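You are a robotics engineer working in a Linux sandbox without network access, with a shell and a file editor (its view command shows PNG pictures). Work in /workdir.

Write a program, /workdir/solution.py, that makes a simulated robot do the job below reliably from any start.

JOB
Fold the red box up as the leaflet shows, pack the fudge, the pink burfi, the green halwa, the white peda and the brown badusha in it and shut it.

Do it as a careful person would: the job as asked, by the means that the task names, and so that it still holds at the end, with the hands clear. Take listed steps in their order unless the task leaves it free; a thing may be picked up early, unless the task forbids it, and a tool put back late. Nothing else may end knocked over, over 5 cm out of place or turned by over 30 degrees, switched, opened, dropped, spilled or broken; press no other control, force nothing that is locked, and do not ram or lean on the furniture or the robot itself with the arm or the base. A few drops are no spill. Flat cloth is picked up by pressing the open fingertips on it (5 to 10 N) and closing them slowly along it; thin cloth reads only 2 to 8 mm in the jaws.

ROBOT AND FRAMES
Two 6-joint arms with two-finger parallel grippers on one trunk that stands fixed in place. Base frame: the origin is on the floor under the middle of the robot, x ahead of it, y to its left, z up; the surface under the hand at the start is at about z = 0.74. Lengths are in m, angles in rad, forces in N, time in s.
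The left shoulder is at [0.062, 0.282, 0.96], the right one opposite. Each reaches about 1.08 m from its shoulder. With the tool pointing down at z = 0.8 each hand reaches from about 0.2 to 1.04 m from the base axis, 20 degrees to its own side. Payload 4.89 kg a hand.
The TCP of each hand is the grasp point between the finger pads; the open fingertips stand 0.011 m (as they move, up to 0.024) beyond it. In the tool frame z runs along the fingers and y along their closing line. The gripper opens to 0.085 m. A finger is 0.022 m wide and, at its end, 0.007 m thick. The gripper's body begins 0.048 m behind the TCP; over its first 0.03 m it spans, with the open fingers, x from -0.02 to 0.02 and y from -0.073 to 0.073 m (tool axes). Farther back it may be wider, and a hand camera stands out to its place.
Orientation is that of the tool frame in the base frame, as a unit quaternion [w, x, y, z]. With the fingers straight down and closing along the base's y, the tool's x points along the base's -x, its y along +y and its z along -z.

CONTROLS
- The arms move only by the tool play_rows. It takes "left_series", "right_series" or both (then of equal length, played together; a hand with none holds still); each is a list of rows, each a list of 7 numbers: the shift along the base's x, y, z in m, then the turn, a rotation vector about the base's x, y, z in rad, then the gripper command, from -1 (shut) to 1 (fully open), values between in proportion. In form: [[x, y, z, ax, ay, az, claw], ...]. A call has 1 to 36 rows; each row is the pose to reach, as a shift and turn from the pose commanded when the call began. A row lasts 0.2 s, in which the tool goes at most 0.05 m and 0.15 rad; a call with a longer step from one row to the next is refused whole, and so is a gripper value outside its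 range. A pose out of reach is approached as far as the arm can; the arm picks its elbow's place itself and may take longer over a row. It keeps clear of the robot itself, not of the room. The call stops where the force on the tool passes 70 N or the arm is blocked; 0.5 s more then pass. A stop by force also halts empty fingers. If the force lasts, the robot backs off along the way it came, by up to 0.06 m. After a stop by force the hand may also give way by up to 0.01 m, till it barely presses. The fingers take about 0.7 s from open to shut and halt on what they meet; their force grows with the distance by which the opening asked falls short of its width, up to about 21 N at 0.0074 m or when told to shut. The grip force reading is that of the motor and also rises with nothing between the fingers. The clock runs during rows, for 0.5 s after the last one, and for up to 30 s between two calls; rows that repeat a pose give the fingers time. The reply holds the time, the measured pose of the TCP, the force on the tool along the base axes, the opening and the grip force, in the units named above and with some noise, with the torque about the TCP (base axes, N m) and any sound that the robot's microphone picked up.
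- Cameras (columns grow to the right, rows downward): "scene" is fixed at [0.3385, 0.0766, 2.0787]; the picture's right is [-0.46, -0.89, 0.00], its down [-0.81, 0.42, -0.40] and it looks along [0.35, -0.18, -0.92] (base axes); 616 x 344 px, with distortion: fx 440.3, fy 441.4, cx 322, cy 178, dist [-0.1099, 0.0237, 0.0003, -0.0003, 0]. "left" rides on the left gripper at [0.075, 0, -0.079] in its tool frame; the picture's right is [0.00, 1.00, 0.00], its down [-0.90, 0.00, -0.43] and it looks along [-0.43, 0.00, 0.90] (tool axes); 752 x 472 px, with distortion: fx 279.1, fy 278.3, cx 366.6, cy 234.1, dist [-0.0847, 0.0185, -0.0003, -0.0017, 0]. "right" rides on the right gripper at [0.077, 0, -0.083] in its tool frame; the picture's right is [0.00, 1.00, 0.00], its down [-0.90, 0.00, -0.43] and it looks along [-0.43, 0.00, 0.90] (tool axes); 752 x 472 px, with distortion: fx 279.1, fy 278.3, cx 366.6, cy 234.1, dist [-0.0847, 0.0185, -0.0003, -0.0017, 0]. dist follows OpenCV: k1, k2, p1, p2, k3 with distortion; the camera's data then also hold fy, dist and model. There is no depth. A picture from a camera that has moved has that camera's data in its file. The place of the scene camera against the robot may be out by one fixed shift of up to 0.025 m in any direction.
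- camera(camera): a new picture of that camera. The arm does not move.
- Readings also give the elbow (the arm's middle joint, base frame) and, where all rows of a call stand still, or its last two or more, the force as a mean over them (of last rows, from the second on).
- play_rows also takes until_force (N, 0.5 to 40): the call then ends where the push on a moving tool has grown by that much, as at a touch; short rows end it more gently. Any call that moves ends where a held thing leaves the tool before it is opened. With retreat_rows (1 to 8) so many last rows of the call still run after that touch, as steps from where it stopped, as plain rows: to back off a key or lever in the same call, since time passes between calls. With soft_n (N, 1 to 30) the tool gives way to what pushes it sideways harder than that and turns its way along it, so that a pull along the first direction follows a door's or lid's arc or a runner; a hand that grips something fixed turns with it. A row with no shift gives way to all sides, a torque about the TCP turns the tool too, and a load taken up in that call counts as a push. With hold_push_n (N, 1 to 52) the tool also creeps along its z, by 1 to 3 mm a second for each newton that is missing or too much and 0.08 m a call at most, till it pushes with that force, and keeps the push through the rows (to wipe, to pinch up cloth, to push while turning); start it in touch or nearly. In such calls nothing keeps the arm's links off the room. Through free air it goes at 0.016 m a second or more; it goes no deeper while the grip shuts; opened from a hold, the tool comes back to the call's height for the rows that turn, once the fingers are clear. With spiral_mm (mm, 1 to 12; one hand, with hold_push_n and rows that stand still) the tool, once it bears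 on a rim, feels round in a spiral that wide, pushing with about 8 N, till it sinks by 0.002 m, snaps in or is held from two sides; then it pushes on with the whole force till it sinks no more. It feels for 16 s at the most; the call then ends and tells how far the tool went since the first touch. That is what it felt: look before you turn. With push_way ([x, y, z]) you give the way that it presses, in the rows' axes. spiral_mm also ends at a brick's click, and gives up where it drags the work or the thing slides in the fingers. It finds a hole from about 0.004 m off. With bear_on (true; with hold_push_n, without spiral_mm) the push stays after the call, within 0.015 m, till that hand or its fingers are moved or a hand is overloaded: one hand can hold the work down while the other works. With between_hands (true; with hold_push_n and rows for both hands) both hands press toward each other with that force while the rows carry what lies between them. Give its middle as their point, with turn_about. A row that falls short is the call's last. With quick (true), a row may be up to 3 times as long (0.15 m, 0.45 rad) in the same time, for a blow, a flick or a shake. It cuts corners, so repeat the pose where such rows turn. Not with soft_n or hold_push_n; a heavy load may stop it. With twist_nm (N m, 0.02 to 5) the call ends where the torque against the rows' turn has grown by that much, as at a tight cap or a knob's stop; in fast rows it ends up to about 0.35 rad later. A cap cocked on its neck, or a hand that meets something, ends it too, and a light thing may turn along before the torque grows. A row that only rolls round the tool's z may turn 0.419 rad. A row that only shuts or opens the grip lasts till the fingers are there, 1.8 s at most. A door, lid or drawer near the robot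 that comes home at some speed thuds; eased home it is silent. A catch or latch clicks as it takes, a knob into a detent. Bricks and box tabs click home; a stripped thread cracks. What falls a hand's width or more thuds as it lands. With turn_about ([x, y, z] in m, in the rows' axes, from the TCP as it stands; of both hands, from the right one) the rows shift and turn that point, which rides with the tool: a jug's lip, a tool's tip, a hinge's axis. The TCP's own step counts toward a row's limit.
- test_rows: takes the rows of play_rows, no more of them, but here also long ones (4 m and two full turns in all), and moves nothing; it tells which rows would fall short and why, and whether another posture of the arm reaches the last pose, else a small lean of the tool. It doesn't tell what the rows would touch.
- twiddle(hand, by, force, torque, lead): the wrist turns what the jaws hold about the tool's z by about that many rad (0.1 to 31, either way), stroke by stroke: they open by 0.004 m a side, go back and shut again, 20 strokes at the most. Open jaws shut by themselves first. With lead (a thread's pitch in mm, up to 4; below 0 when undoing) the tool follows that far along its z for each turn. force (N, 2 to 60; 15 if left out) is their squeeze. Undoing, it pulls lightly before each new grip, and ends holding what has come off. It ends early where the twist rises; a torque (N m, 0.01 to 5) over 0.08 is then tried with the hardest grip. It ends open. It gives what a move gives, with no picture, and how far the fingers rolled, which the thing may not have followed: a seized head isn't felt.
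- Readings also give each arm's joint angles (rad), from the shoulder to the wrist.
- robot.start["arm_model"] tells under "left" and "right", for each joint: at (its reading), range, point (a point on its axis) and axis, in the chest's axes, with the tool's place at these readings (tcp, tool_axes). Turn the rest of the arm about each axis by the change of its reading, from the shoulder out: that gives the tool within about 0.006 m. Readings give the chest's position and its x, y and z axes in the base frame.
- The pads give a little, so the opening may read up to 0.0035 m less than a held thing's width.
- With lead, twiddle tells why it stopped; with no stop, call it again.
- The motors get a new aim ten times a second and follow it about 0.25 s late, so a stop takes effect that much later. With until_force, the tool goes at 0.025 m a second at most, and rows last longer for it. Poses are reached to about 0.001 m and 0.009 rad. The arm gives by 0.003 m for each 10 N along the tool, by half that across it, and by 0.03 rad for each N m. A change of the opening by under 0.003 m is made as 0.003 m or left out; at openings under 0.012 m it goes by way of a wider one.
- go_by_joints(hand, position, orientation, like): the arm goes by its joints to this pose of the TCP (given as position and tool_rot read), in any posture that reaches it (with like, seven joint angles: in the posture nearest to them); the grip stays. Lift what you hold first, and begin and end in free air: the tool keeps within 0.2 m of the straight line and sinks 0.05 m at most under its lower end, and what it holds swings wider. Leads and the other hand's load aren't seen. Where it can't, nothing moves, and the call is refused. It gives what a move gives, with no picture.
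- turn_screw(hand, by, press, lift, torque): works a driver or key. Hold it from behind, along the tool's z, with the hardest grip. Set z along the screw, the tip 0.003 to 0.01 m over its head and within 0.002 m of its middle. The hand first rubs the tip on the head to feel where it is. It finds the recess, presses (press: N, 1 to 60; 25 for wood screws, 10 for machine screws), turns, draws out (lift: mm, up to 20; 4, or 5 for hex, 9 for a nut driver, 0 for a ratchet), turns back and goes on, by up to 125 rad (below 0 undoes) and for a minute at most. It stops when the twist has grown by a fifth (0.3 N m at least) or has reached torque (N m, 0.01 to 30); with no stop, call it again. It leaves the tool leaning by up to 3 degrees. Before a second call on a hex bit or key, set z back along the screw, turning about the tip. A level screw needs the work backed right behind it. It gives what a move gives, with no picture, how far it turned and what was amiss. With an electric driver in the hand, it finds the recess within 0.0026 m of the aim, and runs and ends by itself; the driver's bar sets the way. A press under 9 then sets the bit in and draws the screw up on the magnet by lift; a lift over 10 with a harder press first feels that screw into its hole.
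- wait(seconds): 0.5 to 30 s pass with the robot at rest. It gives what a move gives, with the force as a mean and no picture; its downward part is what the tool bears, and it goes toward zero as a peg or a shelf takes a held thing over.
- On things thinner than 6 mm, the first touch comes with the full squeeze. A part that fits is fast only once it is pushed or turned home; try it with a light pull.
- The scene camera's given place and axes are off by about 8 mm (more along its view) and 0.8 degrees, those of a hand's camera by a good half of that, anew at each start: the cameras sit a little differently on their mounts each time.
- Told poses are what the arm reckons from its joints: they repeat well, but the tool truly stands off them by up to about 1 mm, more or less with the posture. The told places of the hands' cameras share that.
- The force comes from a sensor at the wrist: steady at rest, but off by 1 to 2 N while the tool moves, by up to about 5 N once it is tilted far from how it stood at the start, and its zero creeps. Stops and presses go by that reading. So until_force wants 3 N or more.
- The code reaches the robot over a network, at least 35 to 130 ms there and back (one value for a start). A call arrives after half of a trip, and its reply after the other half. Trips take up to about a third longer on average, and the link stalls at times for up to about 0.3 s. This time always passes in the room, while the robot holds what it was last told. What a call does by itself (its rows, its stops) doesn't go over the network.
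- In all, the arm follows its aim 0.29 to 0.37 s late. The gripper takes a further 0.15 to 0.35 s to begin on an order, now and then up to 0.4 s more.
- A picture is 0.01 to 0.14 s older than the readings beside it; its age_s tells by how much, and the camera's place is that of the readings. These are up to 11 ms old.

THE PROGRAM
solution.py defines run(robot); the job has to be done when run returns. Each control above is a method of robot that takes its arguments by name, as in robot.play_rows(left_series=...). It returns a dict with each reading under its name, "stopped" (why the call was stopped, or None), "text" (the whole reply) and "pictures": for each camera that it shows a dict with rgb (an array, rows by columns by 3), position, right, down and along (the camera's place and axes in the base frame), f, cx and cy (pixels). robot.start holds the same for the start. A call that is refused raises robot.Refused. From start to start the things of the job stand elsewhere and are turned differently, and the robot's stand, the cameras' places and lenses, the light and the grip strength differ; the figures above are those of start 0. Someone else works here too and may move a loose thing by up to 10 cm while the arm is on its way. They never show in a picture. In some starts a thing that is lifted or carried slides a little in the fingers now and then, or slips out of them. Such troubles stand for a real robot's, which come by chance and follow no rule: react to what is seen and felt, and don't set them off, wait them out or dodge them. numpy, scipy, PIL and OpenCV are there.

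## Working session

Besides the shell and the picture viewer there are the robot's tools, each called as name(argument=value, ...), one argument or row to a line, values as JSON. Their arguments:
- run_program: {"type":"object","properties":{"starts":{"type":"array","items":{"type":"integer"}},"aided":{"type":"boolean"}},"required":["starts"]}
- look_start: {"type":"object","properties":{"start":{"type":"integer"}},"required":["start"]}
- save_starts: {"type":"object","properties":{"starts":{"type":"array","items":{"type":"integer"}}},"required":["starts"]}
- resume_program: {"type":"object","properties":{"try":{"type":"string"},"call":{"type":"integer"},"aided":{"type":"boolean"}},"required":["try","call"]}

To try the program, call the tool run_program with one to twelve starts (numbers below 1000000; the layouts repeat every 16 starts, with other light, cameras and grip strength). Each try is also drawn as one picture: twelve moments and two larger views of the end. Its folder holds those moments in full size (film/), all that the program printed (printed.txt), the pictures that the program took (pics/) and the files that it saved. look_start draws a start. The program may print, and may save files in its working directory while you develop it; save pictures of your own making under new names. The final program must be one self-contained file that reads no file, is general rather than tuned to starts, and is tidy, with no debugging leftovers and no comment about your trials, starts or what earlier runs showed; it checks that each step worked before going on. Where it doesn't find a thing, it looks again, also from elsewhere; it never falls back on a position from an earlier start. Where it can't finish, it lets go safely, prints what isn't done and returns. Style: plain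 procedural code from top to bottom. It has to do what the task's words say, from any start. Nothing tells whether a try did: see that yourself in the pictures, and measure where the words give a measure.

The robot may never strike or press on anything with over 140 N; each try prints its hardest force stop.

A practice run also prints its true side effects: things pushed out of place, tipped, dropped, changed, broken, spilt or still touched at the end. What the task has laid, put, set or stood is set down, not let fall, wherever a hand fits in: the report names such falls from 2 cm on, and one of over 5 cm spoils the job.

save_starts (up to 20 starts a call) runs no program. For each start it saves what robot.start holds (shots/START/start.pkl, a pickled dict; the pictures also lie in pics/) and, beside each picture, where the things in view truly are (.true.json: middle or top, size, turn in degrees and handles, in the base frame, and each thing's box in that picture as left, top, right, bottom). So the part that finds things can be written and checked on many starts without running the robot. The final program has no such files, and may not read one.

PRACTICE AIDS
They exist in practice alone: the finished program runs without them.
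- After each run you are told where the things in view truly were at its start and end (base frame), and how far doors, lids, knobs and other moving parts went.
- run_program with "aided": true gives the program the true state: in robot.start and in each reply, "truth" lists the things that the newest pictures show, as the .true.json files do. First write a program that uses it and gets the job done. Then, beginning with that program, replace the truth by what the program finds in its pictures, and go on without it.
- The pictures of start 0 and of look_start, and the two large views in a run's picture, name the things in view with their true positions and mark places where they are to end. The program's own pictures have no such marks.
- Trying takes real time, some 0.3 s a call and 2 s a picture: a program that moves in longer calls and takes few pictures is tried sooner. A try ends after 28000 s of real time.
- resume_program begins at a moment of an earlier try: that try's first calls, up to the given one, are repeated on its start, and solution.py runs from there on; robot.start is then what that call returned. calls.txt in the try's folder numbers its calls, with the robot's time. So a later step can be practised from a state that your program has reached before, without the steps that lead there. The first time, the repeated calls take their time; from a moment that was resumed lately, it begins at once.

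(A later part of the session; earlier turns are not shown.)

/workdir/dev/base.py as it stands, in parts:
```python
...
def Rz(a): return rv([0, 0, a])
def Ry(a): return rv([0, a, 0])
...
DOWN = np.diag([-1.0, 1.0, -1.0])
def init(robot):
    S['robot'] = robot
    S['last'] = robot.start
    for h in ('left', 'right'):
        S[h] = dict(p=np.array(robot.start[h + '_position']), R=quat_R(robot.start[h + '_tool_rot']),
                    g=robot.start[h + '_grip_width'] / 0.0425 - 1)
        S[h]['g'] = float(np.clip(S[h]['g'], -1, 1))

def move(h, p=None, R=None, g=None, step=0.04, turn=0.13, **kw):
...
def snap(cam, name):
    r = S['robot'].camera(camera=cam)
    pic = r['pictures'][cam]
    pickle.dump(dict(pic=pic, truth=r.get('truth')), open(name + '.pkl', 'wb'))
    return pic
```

```bash
cd /workdir; ls -R runs/003_start3; cat runs/003_start3/calls.txt | cut -c1-300; head -c 3000 runs/003_start3/printed.txt
```

```text
runs/003_start3:
a0.pkl
a1.pkl
a2.pkl
a3.pkl
a4.pkl
b0.pkl
b1.pkl
b2.pkl
calls.txt
film
film.png
pics
printed.txt
s.pkl
solution.py

runs/003_start3/film:
00_0s.png
01_0s.png
02_6s.png
03_6s.png
04_6s.png
05_13s.png
06_13s.png
07_16s.png
08_16s.png
09_16s.png
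10_16s.png
11_16s.png

runs/003_start3/pics:
000_left.json
000_left.png
000_right.json
000_right.png
000_scene.json
000_scene.png
002_right.json
002_right.png
004_right.json
004_right.png
007_right.json
007_right.png
009_right.json
009_right.png
011_right.json
011_right.png
013_right.json
013_right.png
016_right.json
016_right.png
018_right.json
018_right.png
019_scene.json
019_scene.png
1 2.4 s play_rows
2 2.5 s camera
3 3.9 s play_rows
4 4.0 s camera
5 5.8 s play_rows
6 5.9 s camera
7 7.3 s play_rows
8 7.4 s camera
9 8.8 s play_rows
10 8.9 s camera
11 10.5 s play_rows
12 10.7 s camera
13 13.2 s play_rows
14 13.3 s camera
15 16.1 s play_rows
16 16.3 s camera
17 16.4 s camera
dict_keys(['stopped', 'text', 'clock', 'left_position', 'left_tool_rot', 'left_ft_force', 'left_torque', 'left_grip_width', 'left_finger_force', 'left_joint angles', 'left_elbow', 'right_position', 'right_tool_rot', 'right_ft_force', 'right_torque', 'right_grip_width', 'right_finger_force', 'right_joint angles', 'right_elbow', 'chest position', 'chest axes', 'truth', 'pictures', 'arm_model'])
clock: 2.4
left_position: [0.5213, 0.3148, 1.0413]
left_tool_rot: [0.0, 0.001, 1.0, 0.0]
left_ft_force: [0.2, -0.3, -0.2]
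left_torque: [0.06, 0.03, 0.0]
left_grip_width: 0.0851
left_finger_force: 0.1
left_joint angles: [-0.063, -0.059, 0.0, 1.89, 1.831, 1.571, -0.065]
left_elbow: [0.0359, 0.411, 1.3841]
right_position: [0.7996, -0.1503, 1.0]
right_tool_rot: [-0.001, -0.001, 1.0, 0.0]
right_ft_force: [0.1, -0.3, -0.1]
right_torque: [0.05, 0.01, 0.0]
right_grip_width: 0.0851
right_finger_force: 0.0
right_joint angles: [0.178, 0.737, 0.0, 0.918, 1.653, 1.571, 0.178]
right_elbow: [0.3399, -0.3619, 1.275]
right joints allow a turn about the tool's z of: [2.793, -3.142]
chest position: [-0.0001, 0.0001, 0.96]
chest axes: [[1.0, 0.0001, 0.0], [-0.0001, 1.0, -0.0001], [0.0, 0.0001, 1.0]]
dict_keys(['stopped', 'text', 'clock', 'left_position', 'left_tool_rot', 'left_ft_force', 'left_torque', 'left_grip_width', 'left_finger_force', 'left_joint angles', 'left_elbow', 'right_position', 'right_tool_rot', 'right_ft_force', 'right_torque', 'right_grip_width', 'right_finger_force', 'right_joint angles', 'right_elbow', "right joints allow a turn about the tool's z of", 'chest position', 'chest axes', 'truth', 'pictures']) dict_keys([])
[{'name': 'red box', 'centre': [0.792, -0.128, 0.741], 'size': [0.153, 0.163, 0.003], 'yaw': -160.0, 'tilt': 0, 'foot_top_z': [0.74, 0.743]}, {'name': 'fudge', 'centre': [0.74, 0.254, 0.755], 'size': [0.056, 0.03, 0.022], 'yaw': -111.0, 'tilt': 0, 'foot_top_z': [0.744, 0.766]}, {'name': 'red box inside', 'top': [0.793, -0.13, 0.743], 'size': [0.126, 0.126], 'yaw': -160.0}, {'name': 'pink burfi', 'centre': [0.794, 0.237, 0.754], 'size': [0.036, 0.036, 0.02], 'yaw': -118.0, 'tilt': 0, 'foot_top_z': [0.744, 0.764]}, {'name': 'green halwa', 'centre': [0.843, 0.208, 0.754], 'size': [0.046, 0.03, 0.021], 'yaw': -112.0, 'tilt': 0, 'foot_top_z': [0.744, 0.765]}, {'name': 'white peda',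 'centre': [0.896, 0.191, 0.753], 'size': [0.039, 0.039, 0.018], 'yaw': -114.0, 'tilt': 0, 'foot_top_z': [0.744, 0.762]}, {'name': 'brown badusha', 'centre': [0.945, 0.163, 0.754], 'size': [0.046, 0.046, 0.021], 'yaw': -114.0, 'tilt': 0, 'foot_top_z': [0.744, 0.765]}, {'name': 'red box left front ear', 'centre': [0.851, 0.008, 0.741], 'handles': [[0.833, 0.026, 0.741]], 'moves': 'turns', 'axis': [0.94, 0.34, 0.0], 'pivot': [0.862, -0.019, 0.741], 'now': -0.0, 'shut_open': [90.0, 0.0]}, {'name': 'red box front wall', 'centre': [0.755, -0.027, 0.741], 'moves': 'turns', 'axis': [0.94, 0.34, 0.0], 'pivot': [0.764, -0.051, 0.741], 'now': -0.0, 'shut_open': [90.0, 0.0]}, {'name
```

View /workdir/runs/003_start3/film.png

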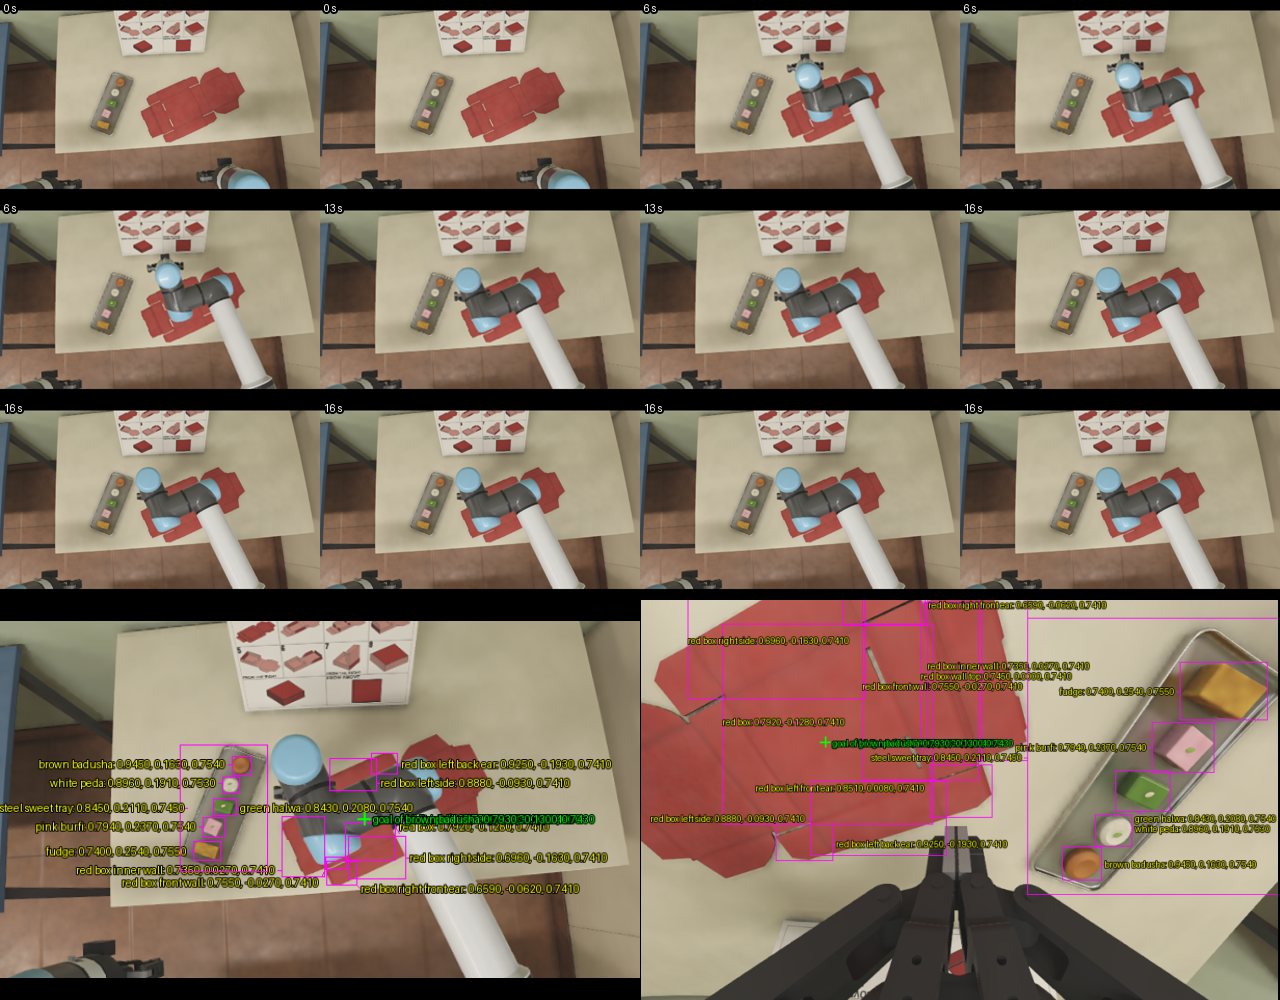

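```bash
cd /workdir; python3 -c "
import cv2, numpy as np
ims=[cv2.rotate(cv2.imread(f'runs/003_start3/pics/{i:03d}_right.png'),cv2.ROTATE_180) for i in (2,4,7,9,11,13)]
cv2.imwrite('v/a.png',np.vstack([np.hstack(ims[2*r:2*r+2]) for r in range(3)]))
"
```

```text
(no output)
```

View /workdir/v/a.png

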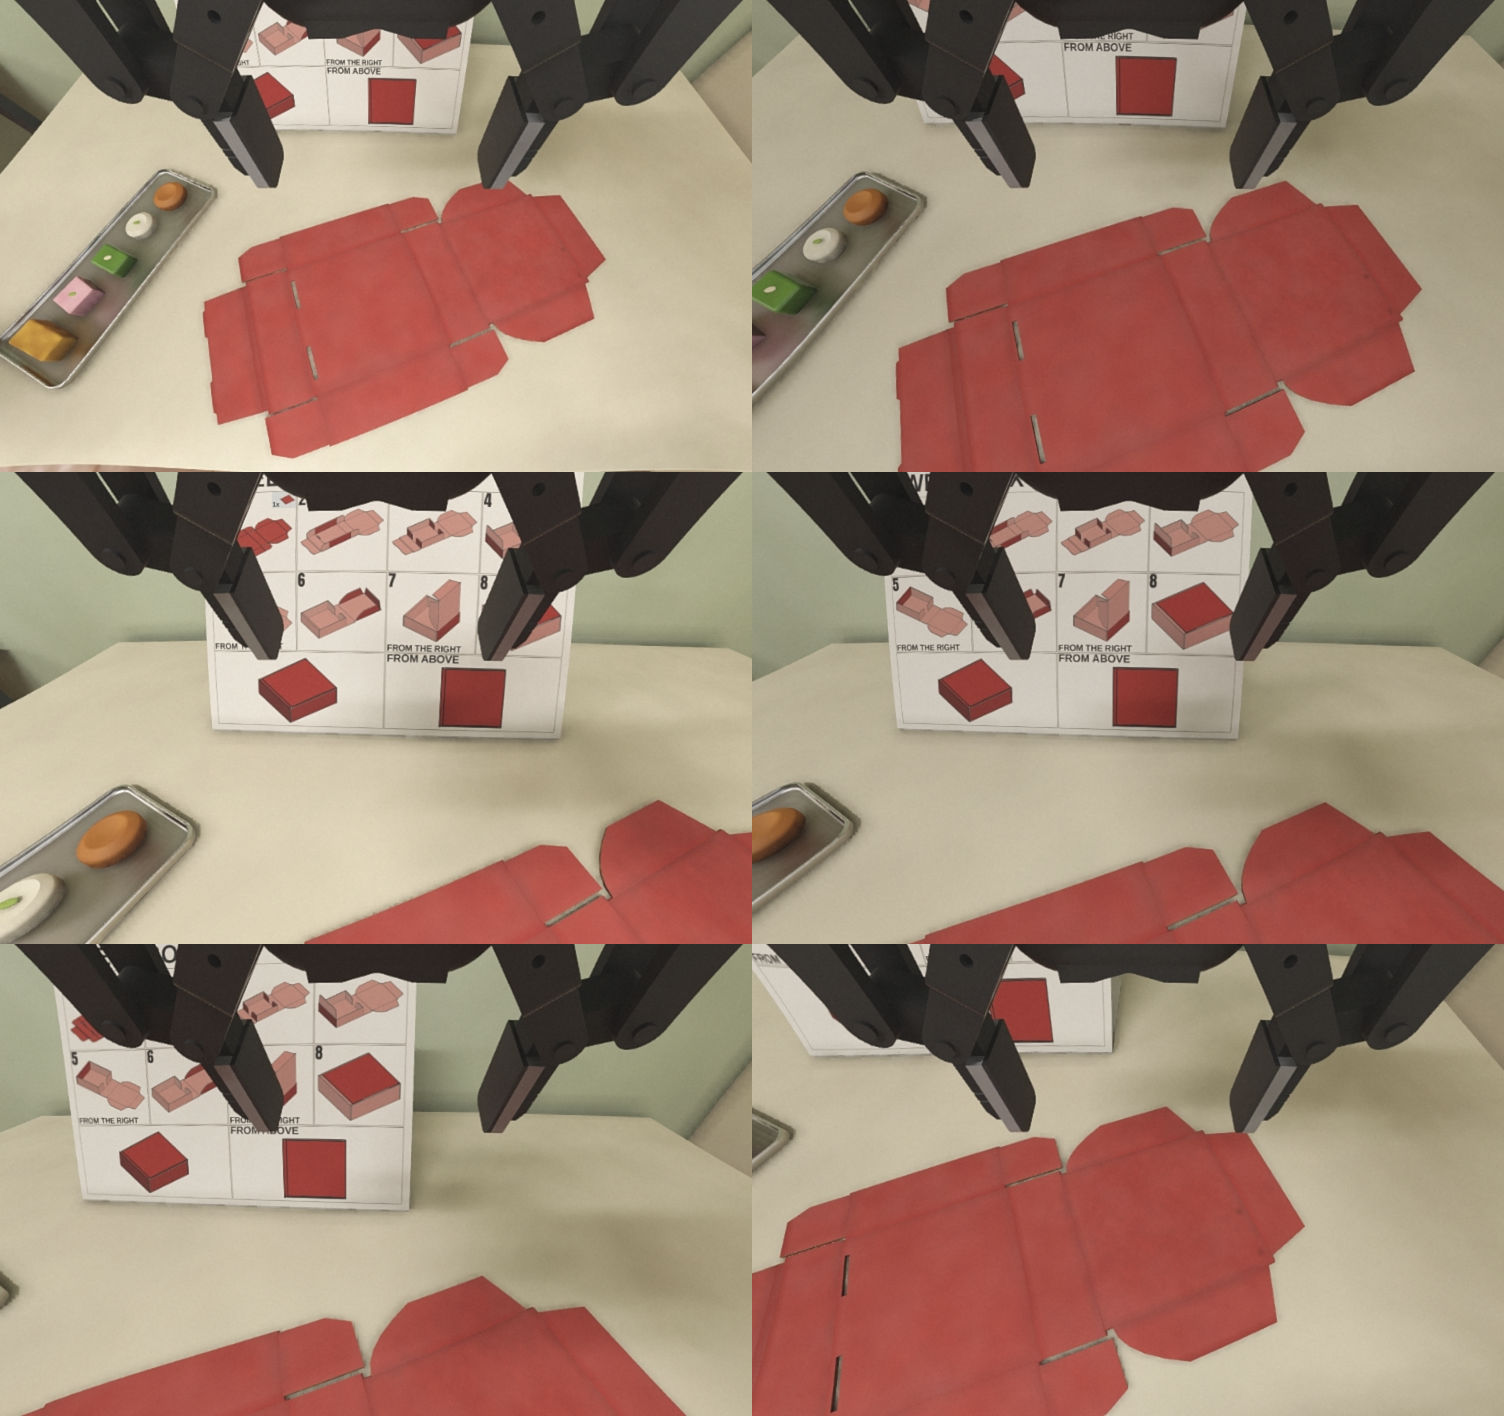

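```bash
cd /workdir; cat > dev/e1.py <<'EOF'
def run(robot):
    init(robot)
    move('right', [0.90, -0.15, 1.1], DOWN, g=-1)
    for i, y in enumerate([-0.05, -0.13, -0.22]):
        move('right', [1.12, y, 1.03], Ry(-0.9) @ DOWN); snap('right', 'b%d' % i)
    for i, y in enumerate([-0.22, -0.13, -0.05]):
        move('right', [1.11, y, 0.97], Ry(-0.9) @ DOWN); snap('right', 'c%d' % i)
    move('right', [0.9, -0.15, 1.0], DOWN)
    Rb = Rz(np.radians(20)) @ Ry(0.43) @ DOWN
    for i,(x,y) in enumerate([(0.74,0.0),(0.79,-0.13),(0.84,-0.27),(0.87,-0.36)]):
        move('right', np.array([x,y,0.9]) - Rb @ np.array([0.077,0,-0.083]), Rb); snap('right', 'd%d' % i)
EOF
cat dev/base.py dev/e1.py > solution.py
```

```text
(no output)
```

run_program(
  starts=[3],
  aided=true,
)

```text
start 3: the program ran to its end; ended at 22 s after 22 calls; force stops 0; side effects: none; picture: runs/004_start3/film.png
truly, at the start (base frame, m): red box middle [0.792, -0.128, 0.741], turned -160.0 degrees; fudge middle [0.74, 0.254, 0.755], turned -111.0 degrees; red box inside top [0.793, -0.13, 0.743], turned -160.0 degrees; pink burfi middle [0.794, 0.237, 0.754], turned -118.0 degrees; green halwa middle [0.843, 0.208, 0.754], turned -112.0 degrees; white peda middle [0.896, 0.191, 0.753], turned -114.0 degrees; brown badusha middle [0.945, 0.163, 0.754], turned -114.0 degrees; red box right side middle [0.696, -0.163, 0.741], turned to -0.0 degrees (shut 90.0, open 0.0); red box right front ear middle [0.659, -0.062, 0.741], turned to -0.0 degrees (shut 90.0, open 0.0); red box right back ear middle [0.733, -0.263, 0.741], turned to 0.0 degrees (shut 90.0, open 0.0); red box front wall middle [0.755, -0.027, 0.741], turned to -0.0 degrees (shut 90.0, open 0.0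); red box wall top middle [0.745, 0.0, 0.741], turned to -0.0 degrees (shut 90.0, open 0.0)
truly, at the end (base frame, m): red box middle [0.792, -0.128, 0.741], turned -160.0 degrees; fudge middle [0.74, 0.254, 0.755], turned -111.0 degrees; red box inside top [0.793, -0.13, 0.743], turned -160.0 degrees; pink burfi middle [0.794, 0.237, 0.754], turned -118.0 degrees; green halwa middle [0.843, 0.208, 0.754], turned -112.0 degrees; white peda middle [0.896, 0.191, 0.753], turned -114.0 degrees; brown badusha middle [0.945, 0.163, 0.754], turned -114.0 degrees; red box right lid wing middle [0.779, -0.359, 0.741], turned to 0.0 degrees (shut 90.0, open 0.0); red box lid middle [0.864, -0.324, 0.741], turned to 0.0 degrees (shut 90.0, open 0.0); red box lid flap middle [0.898, -0.416, 0.741], turned to 0.0 degrees (shut 90.0, open 0.0); red box right back ear middle [0.733, -0.263, 0.741], turned to 0.0 degrees (shut 90.0, open 0.0); red box back wall middle [0.829, -0.229, 0.741], turned to -0.0 degrees (shut 90.0, open 0.0); red box left lid wing middle [0.951, -0.296, 0.741], turned to 0.0 degrees (shut 90.0, open 0.0); red box left back ear middle [0.925, -0.193, 0.741], turned to 0.0 degrees (shut 90.0, open 0.0); red box right side middle [0.696, -0.163, 0.741], turned to -0.0 degrees (shut 90.0, open 0.0); red box left side middle [0.888, -0.093, 0.741], turned to -0.0 degrees (shut 90.0, open 0.0)
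truly, parts that move: red box right side turns from 90 (shut) to 0 (open) degrees: -0 at the start, -0 to -0 on the way, -0 at the end; red box right front ear turns from 90 (shut) to 0 (open) degrees: -0 at the start, -0 to -0 on the way, -0 at the end; red box right back ear turns from 90 (shut) to 0 (open) degrees: 0 at the start, 0 to 0 on the way, 0 at the end; red box front wall turns from 90 (shut) to 0 (open) degrees: -0 at the start, -0 to -0 on the way, -0 at the end; red box wall top turns from 90 (shut) to 0 (open) degrees: -0 at the start, -0 to -0 on the way, -0 at the end; red box left side turns from 90 (shut) to 0 (open) degrees: -0 at the start, -0 to -0 on the way, -0 at the end; red box back wall turns from 90 (shut) to 0 (open) degrees: -0 at the start, -0 to -0 on the way, -0 at the end; red box left back ear turns from 90 (shut) to 0 (open) degrees: 0 at the start, 0 to 0 on the way, 0 at the end
```

```bash
cd /workdir; python3 -c "
import cv2, numpy as np,pickle
ims=[cv2.rotate(pickle.load(open(f'runs/004_start3/{i}.pkl','rb'))['pic']['rgb'][:,:,::-1].copy(),cv2.ROTATE_180) for i in ('b0','b1','b2','c2','c1','c0')]
cv2.imwrite('v/a.png',np.vstack([np.hstack(ims[2*r:2*r+2]) for r in range(3)]))
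"
```

```text
(no output)
```

View /workdir/v/a.png

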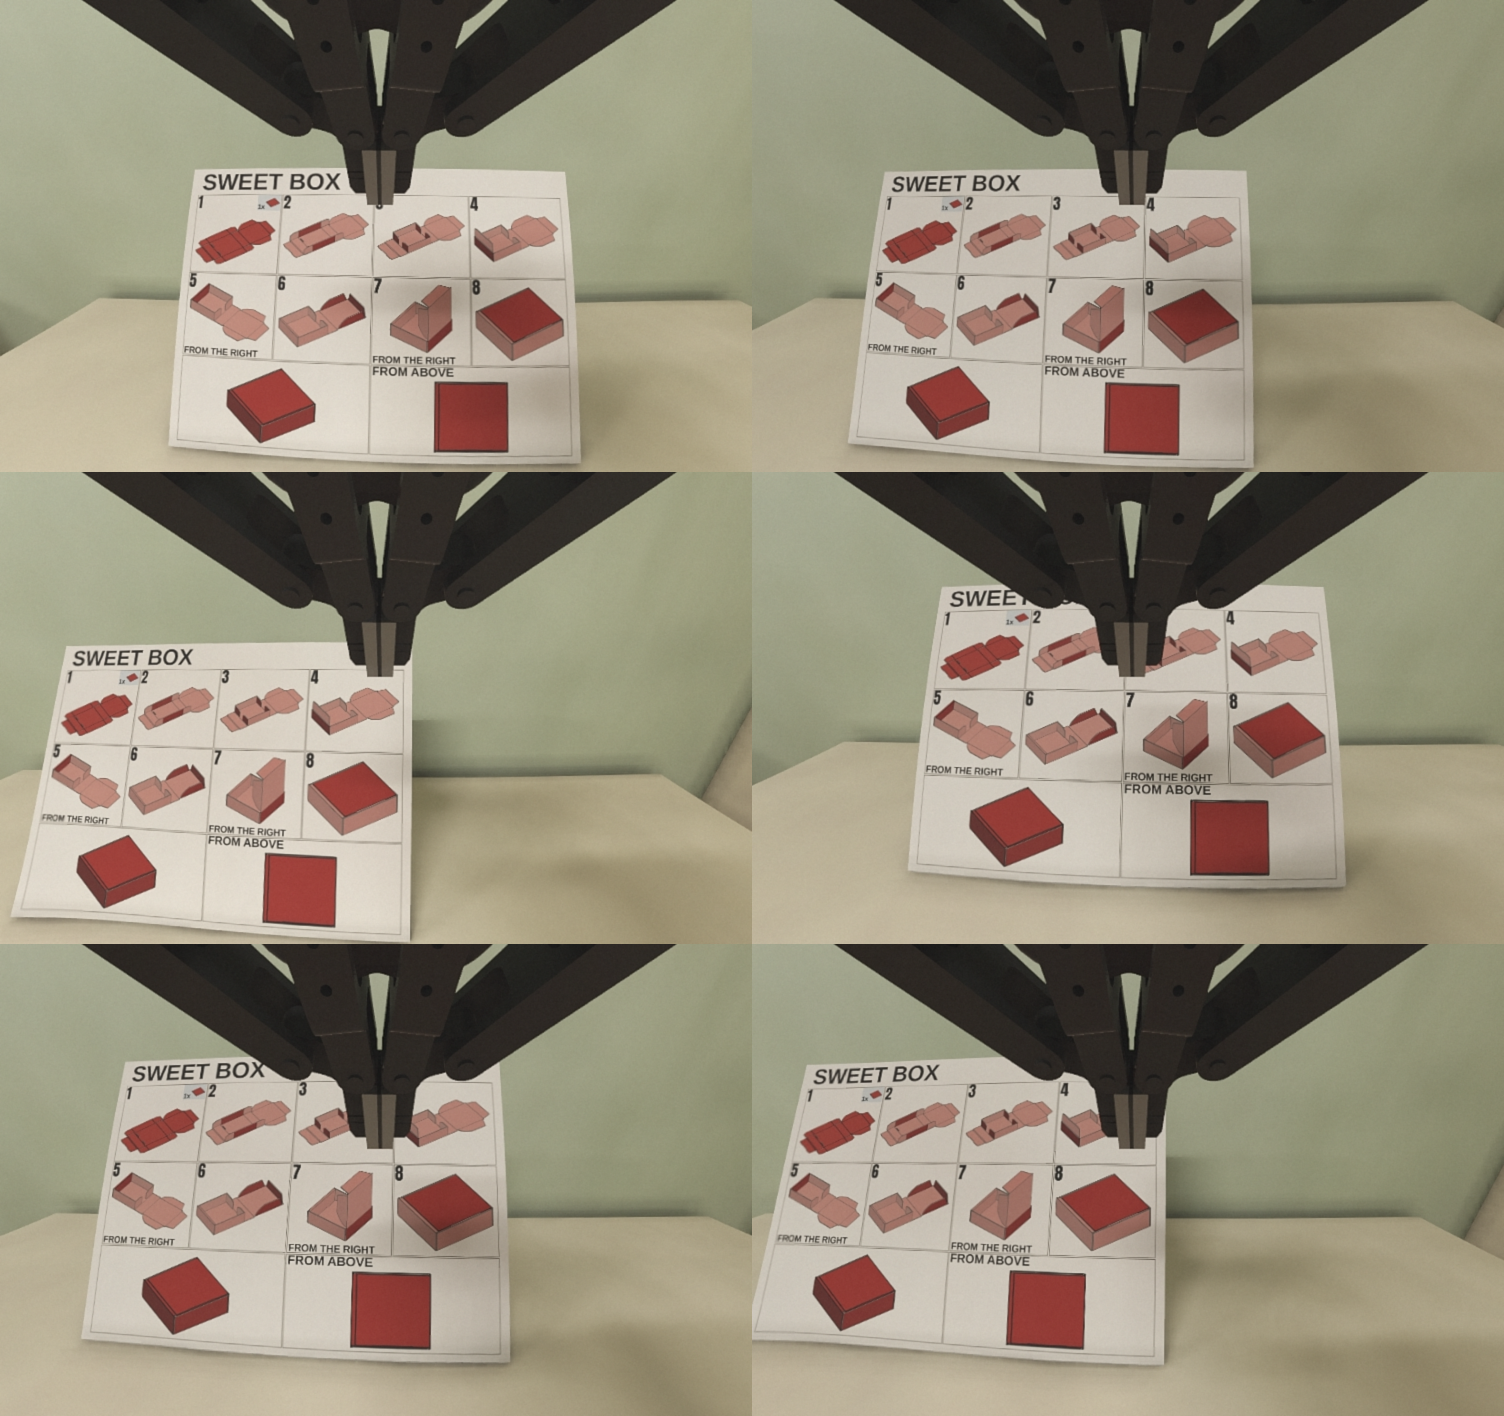

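```bash
cd /workdir; cat > dev/vis.py <<'EOF'
import cv2, numpy as np, pickle
def load(p): return pickle.load(open(p,'rb'))
def project(pic, P):
    P=np.asarray(P,float)-np.array(pic['position'])
    z=P@np.array(pic['along']); x=P@np.array(pic['right'])/z; y=P@np.array(pic['down'])/z
    k1,k2,p1,p2,k3=pic['dist']; r2=x*x+y*y; s=1+k1*r2+k2*r2*r2+k3*r2**3
    u=x*s+2*p1*x*y+p2*(r2+2*x*x); v=y*s+p1*(r2+2*y*y)+2*p2*x*y
    return np.stack([pic['f']*u+pic['cx'], pic['fy']*v+pic['cy']],-1)
def ortho(pic,c,yaw,ur,vr,z,res):
    u,v=np.meshgrid(np.arange(*ur,res),np.arange(vr[1],vr[0],-res))
    a=np.array([np.cos(yaw),np.sin(yaw),0]);b=np.array([-np.sin(yaw),np.cos(yaw),0])
    P=np.array([c[0],c[1],z])+u[...,None]*a+v[...,None]*b
    q=project(pic,P).astype(np.float32)
    return cv2.remap(pic['rgb'][:,:,::-1].copy(),q[...,0],q[...,1],cv2.INTER_CUBIC)
EOF
python3 -c "
import sys; sys.path.insert(0,'dev')
from vis import *
im=cv2.rotate(load('runs/004_start3/b0.pkl')['pic']['rgb'][:,:,::-1].copy(),cv2.ROTATE_180)
cv2.imwrite('v/a.png',cv2.resize(im[185:385,175:585],None,fx=4,fy=4,interpolation=cv2.INTER_CUBIC))
o=[]
for n,ur in (('d0',(-0.2,0.0)),('d1',(-0.1,0.1)),('d2',(0.05,0.25)),('d3',(0.15,0.35))):
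  d=load(f'runs/004_start3/{n}.pkl')
  im=ortho(d['pic'],(0.792,-0.128),np.radians(-70),ur,(-0.15,0.15),0.743,0.0005)
  o.append(im)
  for t in d['truth']:
    if 'pivot' in t:
      f=lambda p:np.round(((np.array(p[:2])-[0.792,-0.128])@np.array([[np.cos(np.radians(-70)),-np.sin(np.radians(-70))],[np.sin(np.radians(-70)),np.cos(np.radians(-70))]]))*1000,1)
      print(t['name'],f(t['centre']),f(t['pivot']),[f(h) for h in t.get('handles',[])],t['pivot'][2])
cv2.imwrite('v/b.png',np.hstack(o))
"
```

```text
red box right front ear [-107.5 -102.4] [ -77.8 -102.6] [array([-130.1,  -97.4])] 0.741
red box wall top [-136.4   -0.4] [-132.3   -0.8] [] 0.741
red box inner wall [-165.1   -0.5] [-139.5   -0.3] [array([-181.9,    0.2])] 0.741
red box front wall [-107.6   -0.2] [-81.9   0. ] [] 0.741
red box right side [ 1.000e-01 -1.022e+02] [ -0.2 -76.6] [] 0.741
red box left front ear [-107.6  102. ] [-78.5 103.1] [array([-130.7,   91.2])] 0.741
red box left side [-1.000e-01  1.022e+02] [ 0.2 76.6] [] 0.741
red box right back ear [ 106.7 -101.6] [  78.8 -102.1] [array([129.6, -97.2])] 0.741
red box back wall [107.6   0.2] [81.9 -0. ] [] 0.741
red box right side [ 1.000e-01 -1.022e+02] [ -0.2 -76.6] [] 0.741
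red box right front ear [-107.5 -102.4] [ -77.8 -102.6] [array([-130.1,  -97.4])] 0.741
red box front wall [-107.6   -0.2] [-81.9   0. ] [] 0.741
red box right back ear [ 106.7 -101.6] [  78.8 -102.1] [array([129.6, -97.2])] 0.741
red box back wall [107.6   0.2] [81.9 -0. ] [] 0.741
red box wall top [-136.4   -0.4] [-132.3   -0.8] [] 0.741
red box left side [-1.000e-01  1.022e+02] [ 0.2 76.6] [] 0.741
red box inner wall [-165.1   -0.5] [-139.5   -0.3] [array([-181.9,    0.2])] 0.741
red box left front ear [-107.6  102. ] [-78.5 103.1] [array([-130.7,   91.2])] 0.741
red box right back ear [ 106.7 -101.6] [  78.8 -102.1] [array([129.6, -97.2])] 0.741
red box back wall [107.6   0.2] [81.9 -0. ] [] 0.741
red box right lid wing [212.6 -91.2] [209.4 -70.9] [array([ 225.2, -106.4])] 0.741
red box lid [208.8   0.6] [133.2   0.5] [] 0.741
red box right side [ 1.000e-01 -1.022e+02] [ -0.2 -76.6] [] 0.741
red box left back ear [106.6 102.7] [ 78.1 103.5] [array([128.4,  92.7])] 0.741
red box left lid wing [212.2  92. ] [209.5  72.7] [array([224.4, 107.8])] 0.741
red box lid flap [306.9   1.1] [285.7   1.4] [array([320.8,   1.4])] 0.741
red box left side [-1.000e-01  1.022e+02] [ 0.2 76.6] [] 0.741
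red box right lid wing [212.6 -91.2] [209.4 -70.9] [array([ 225.2, -106.4])] 0.741
red box lid [208.8   0.6] [133.2   0.5] [] 0.741
red box lid flap [306.9   1.1] [285.7   1.4] [array([320.8,   1.4])] 0.741
red box right back ear [ 106.7 -101.6] [  78.8 -102.1] [array([129.6, -97.2])] 0.741
red box back wall [107.6   0.2] [81.9 -0. ] [] 0.741
red box left lid wing [212.2  92. ] [209.5  72.7] [array([224.4, 107.8])] 0.741
red box left back ear [106.6 102.7] [ 78.1 103.5] [array([128.4,  92.7])] 0.741
red box right side [ 1.000e-01 -1.022e+02] [ -0.2 -76.6] [] 0.741
red box left side [-1.000e-01  1.022e+02] [ 0.2 76.6] [] 0.741
```

View /workdir/v/a.png

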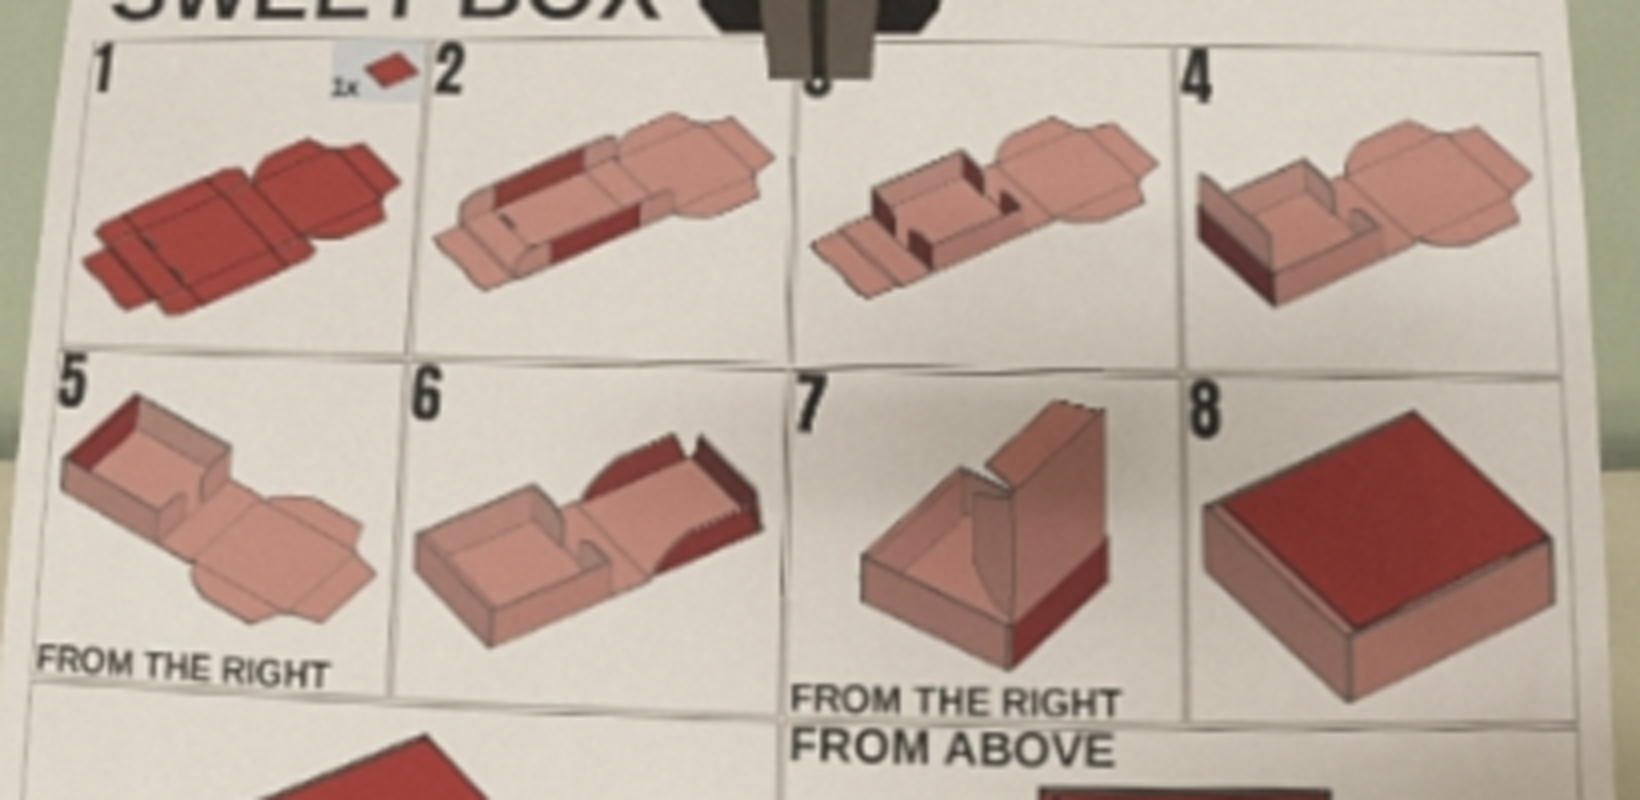

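View /workdir/v/b.png

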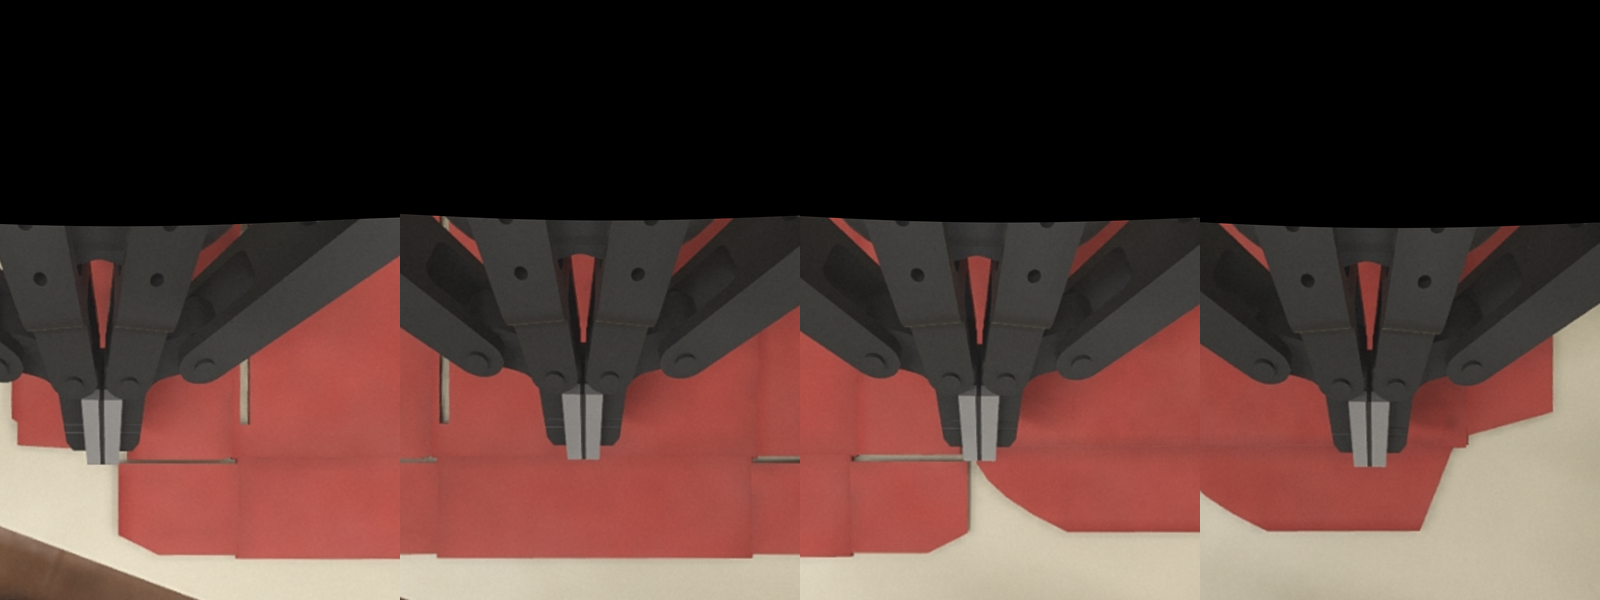

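```bash
cd /workdir; cat > dev/base.py <<'EOF'
import numpy as np, cv2, pickle, json
from scipy.spatial.transform import Rotation as Rot

S = {}
rad = np.radians
def quat_R(q):
    return Rot.from_quat([q[1], q[2], q[3], q[0]]).as_matrix()
def rv(v): return Rot.from_rotvec(v).as_matrix()
def Rz(a): return rv([0, 0, a])
def Ry(a): return rv([0, a, 0])
def Rx(a): return rv([a, 0, 0])
DOWN = np.diag([-1.0, 1.0, -1.0])
HANDS = ('left', 'right')

def init(robot):
    S['robot'] = robot
    S['last'] = robot.start
    S['n'] = 0
    for h in HANDS:
        S[h] = dict(p=np.array(robot.start[h + '_position']), R=quat_R(robot.start[h + '_tool_rot']),
                    g=float(np.clip(robot.start[h + '_grip_width'] / 0.0425 - 1, -1, 1)))
        if S[h]['g'] < -0.85: S[h]['g'] = -1.0
    S['T'] = {}
    note(robot.start)

def note(r):
    S['last'] = r
    for t in r.get('truth', []): S['T'][t['name']] = t

def frame():
    t = S['T']['red box']
    S['c'] = np.array([t['centre'][0], t['centre'][1], 0.74])
    S['B'] = Rz(rad(t['yaw'] + 90))

def B(u, v, z): return S['c'] + S['B'] @ np.array([u, v, z]) / 1000
def unB(p): return np.round(S['B'].T @ (np.array(p) - S['c']) * 1000, 1)

def tool(cam, lean=0, to=0):
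    """cam: box-frame azimuth (deg) of the side the camera is on; the wrist leans by lean toward azimuth to."""
    a = rad(to)
    return S['B'] @ rv(rad(lean) * np.array([-np.sin(a), np.cos(a), 0])) @ Rz(rad(cam + 180)) @ DOWN

def path(paths, step=0.04, turn=0.13, **kw):
    """paths: {hand: [(p,R,g), ...]} played together"""
    m = max(len(v) for v in paths.values())
    cur = {h: (S[h]['p'], S[h]['R'], S[h]['g']) for h in paths}
    seq = {h: [] for h in paths}
    for i in range(m):
        nxt = {}
        n = 1
        for h, v in paths.items():
            p, R, g = v[min(i, len(v) - 1)]
            nxt[h] = (cur[h][0] if p is None else np.array(p, float), cur[h][1] if R is None else R, cur[h][2] if g is None else g)
            w = Rot.from_matrix(nxt[h][1] @ cur[h][1].T).as_rotvec()
            n = int(max(n, np.ceil(np.linalg.norm(nxt[h][0] - cur[h][0]) / step - 1e-6), np.ceil(np.linalg.norm(w) / turn - 1e-6)))
        for h in paths:
            w = Rot.from_matrix(nxt[h][1] @ cur[h][1].T).as_rotvec()
            for k in range(1, n + 1):
                seq[h].append((cur[h][0] + (nxt[h][0] - cur[h][0]) * k / n, rv(w * k / n) @ cur[h][1], nxt[h][2]))
        cur = nxt
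    N = len(next(iter(seq.values())))
    k = 0
    while k < N:
        m = min(36, N - k)
        args = {}
        for h in paths:
            args[h + '_series'] = [[float(x) for x in list(p - S[h]['p']) + list(Rot.from_matrix(R @ S[h]['R'].T).as_rotvec()) + [g]] for p, R, g in seq[h][k:k + m]]
        r = S['robot'].play_rows(**args, **kw)
        note(r)
        k += m
        for h in paths:
            p, R, g = seq[h][k - 1]
            S[h].update(p=p, R=R, g=g)
            mp = np.array(r[h + '_position'])
            off = np.linalg.norm(mp - p)
            if r['stopped'] or off > 0.008 or 'hold_push_n' in kw:
                if off > 0.008 and not r['stopped']: print('SHORT', h, np.round(off * 1000), [l for l in r['text'].split('\n') if not l.startswith(('left_', 'right_', 'chest', 'clock', 'truth'))])
                S[h].update(p=mp)
                if np.linalg.norm(Rot.from_matrix(quat_R(r[h + '_tool_rot']) @ R.T).as_rotvec()) > 0.03: S[h]['R'] = quat_R(r[h + '_tool_rot'])
        if r['stopped']:
            print('STOP', r['stopped'])
            break
    return r

def move(h, p=None, R=None, g=None, **kw):
    return path({h: [(p, R, g)]}, **kw)

def tcp(tip, R, ext=0.024):
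    return np.array(tip) - R[:, 2] * ext

SHORTN = {'right side': 'RS', 'left side': 'LS', 'right front ear': 'RFE', 'left front ear': 'LFE', 'right back ear': 'RBE', 'left back ear': 'LBE',
          'front wall': 'FW', 'wall top': 'WT', 'inner wall': 'IW', 'back wall': 'BW', 'lid': 'LID', 'lid flap': 'FLAP', 'right lid wing': 'RW', 'left lid wing': 'LW'}
def say(tag, h=None):
    r = S['last']
    s = '%-10s t=%.0f ' % (tag, r['clock'])
    for hh in ([h] if h else HANDS):
        s += '%s tip%s F%s w%.1f ' % (hh[0], unB(np.array(r[hh + '_position']) + quat_R(r[hh + '_tool_rot'])[:, 2] * 0.024), np.round(S['B'].T @ r[hh + '_ft_force'], 1), r[hh + '_grip_width'] * 1000)
    for t in r.get('truth', []):
        if t['name'] == 'red box': s += 'box%s %.0f/%.0f ' % (unB(t['centre']), t['yaw'], t['tilt'])
        if 'now' in t and abs(t['now']) > 0.5: s += '%s=%.0f ' % (SHORTN.get(t['name'][8:], t['name']), t['now'])
    snd = [l for l in r['text'].split('\n') if not l.startswith(('left', 'right', 'chest', 'clock', 'truth', 'pictures'))]
    print(s, ' '.join(snd)[:200])

def snap(cam, name=None):
    r = S['robot'].camera(camera=cam)
    note(r)
    pic = r['pictures'][cam]
    S['n'] += 1
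    pickle.dump(dict(pic=pic, truth=r.get('truth')), open('%s.pkl' % (name or 'p%02d' % S['n']), 'wb'))
    return pic
EOF
cat > dev/e1.py <<'EOF'
def run(robot):
    init(robot); frame()
    Rb = tool(-90, 15, 90)
    for i,u in enumerate([-110, 50, 230]):
        move('right', B(u, 50, 230) - Rb @ np.array([0.077,0,-0.083]), Rb); snap('right', 'd%d' % i)
    R = tool(-90)
    Rl = tool(180, 20, 150)
    move('right', B(20, -150, 100), R, -1)
    move('left', B(-20, 20, 100), Rl, -1); say('above')
    move('left', tcp(B(-20, 20, 12), Rl))
    move('left', tcp(B(-20, 20, -5), Rl), until_force=4, step=0.002); say('ltouch')
    print(S['last']['text'])
    move('left', hold_push_n=15, bear_on=True); say('lpress')
    print(S['last']['text'])
    move('right', tcp(B(20, -145, 10), R))
    move('right', tcp(B(20, -145, -5), R), until_force=3, step=0.001); say('rtouch')
    move('right', S['right']['p'] + [0, 0, 0.001]); say('rup')
    snap('right')
    z = unB(S['right']['p'])[2] - 24
    move('right', tcp(B(20, -130, z), R), until_force=4, step=0.001); say('rpush')
    v = unB(S['right']['p'])[1]
    snap('right')
    for a in (3, 6, 10, 15, 20, 30, 45):
        move('right', tcp(B(20, v + 51.2 * (1 - np.cos(rad(a))), z + 51.2 * np.sin(rad(a))), R), step=0.002); say('arc%d' % a)
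    snap('right'); snap('left')
EOF
cat dev/base.py dev/e1.py > solution.py
```

```text
(no output)
```

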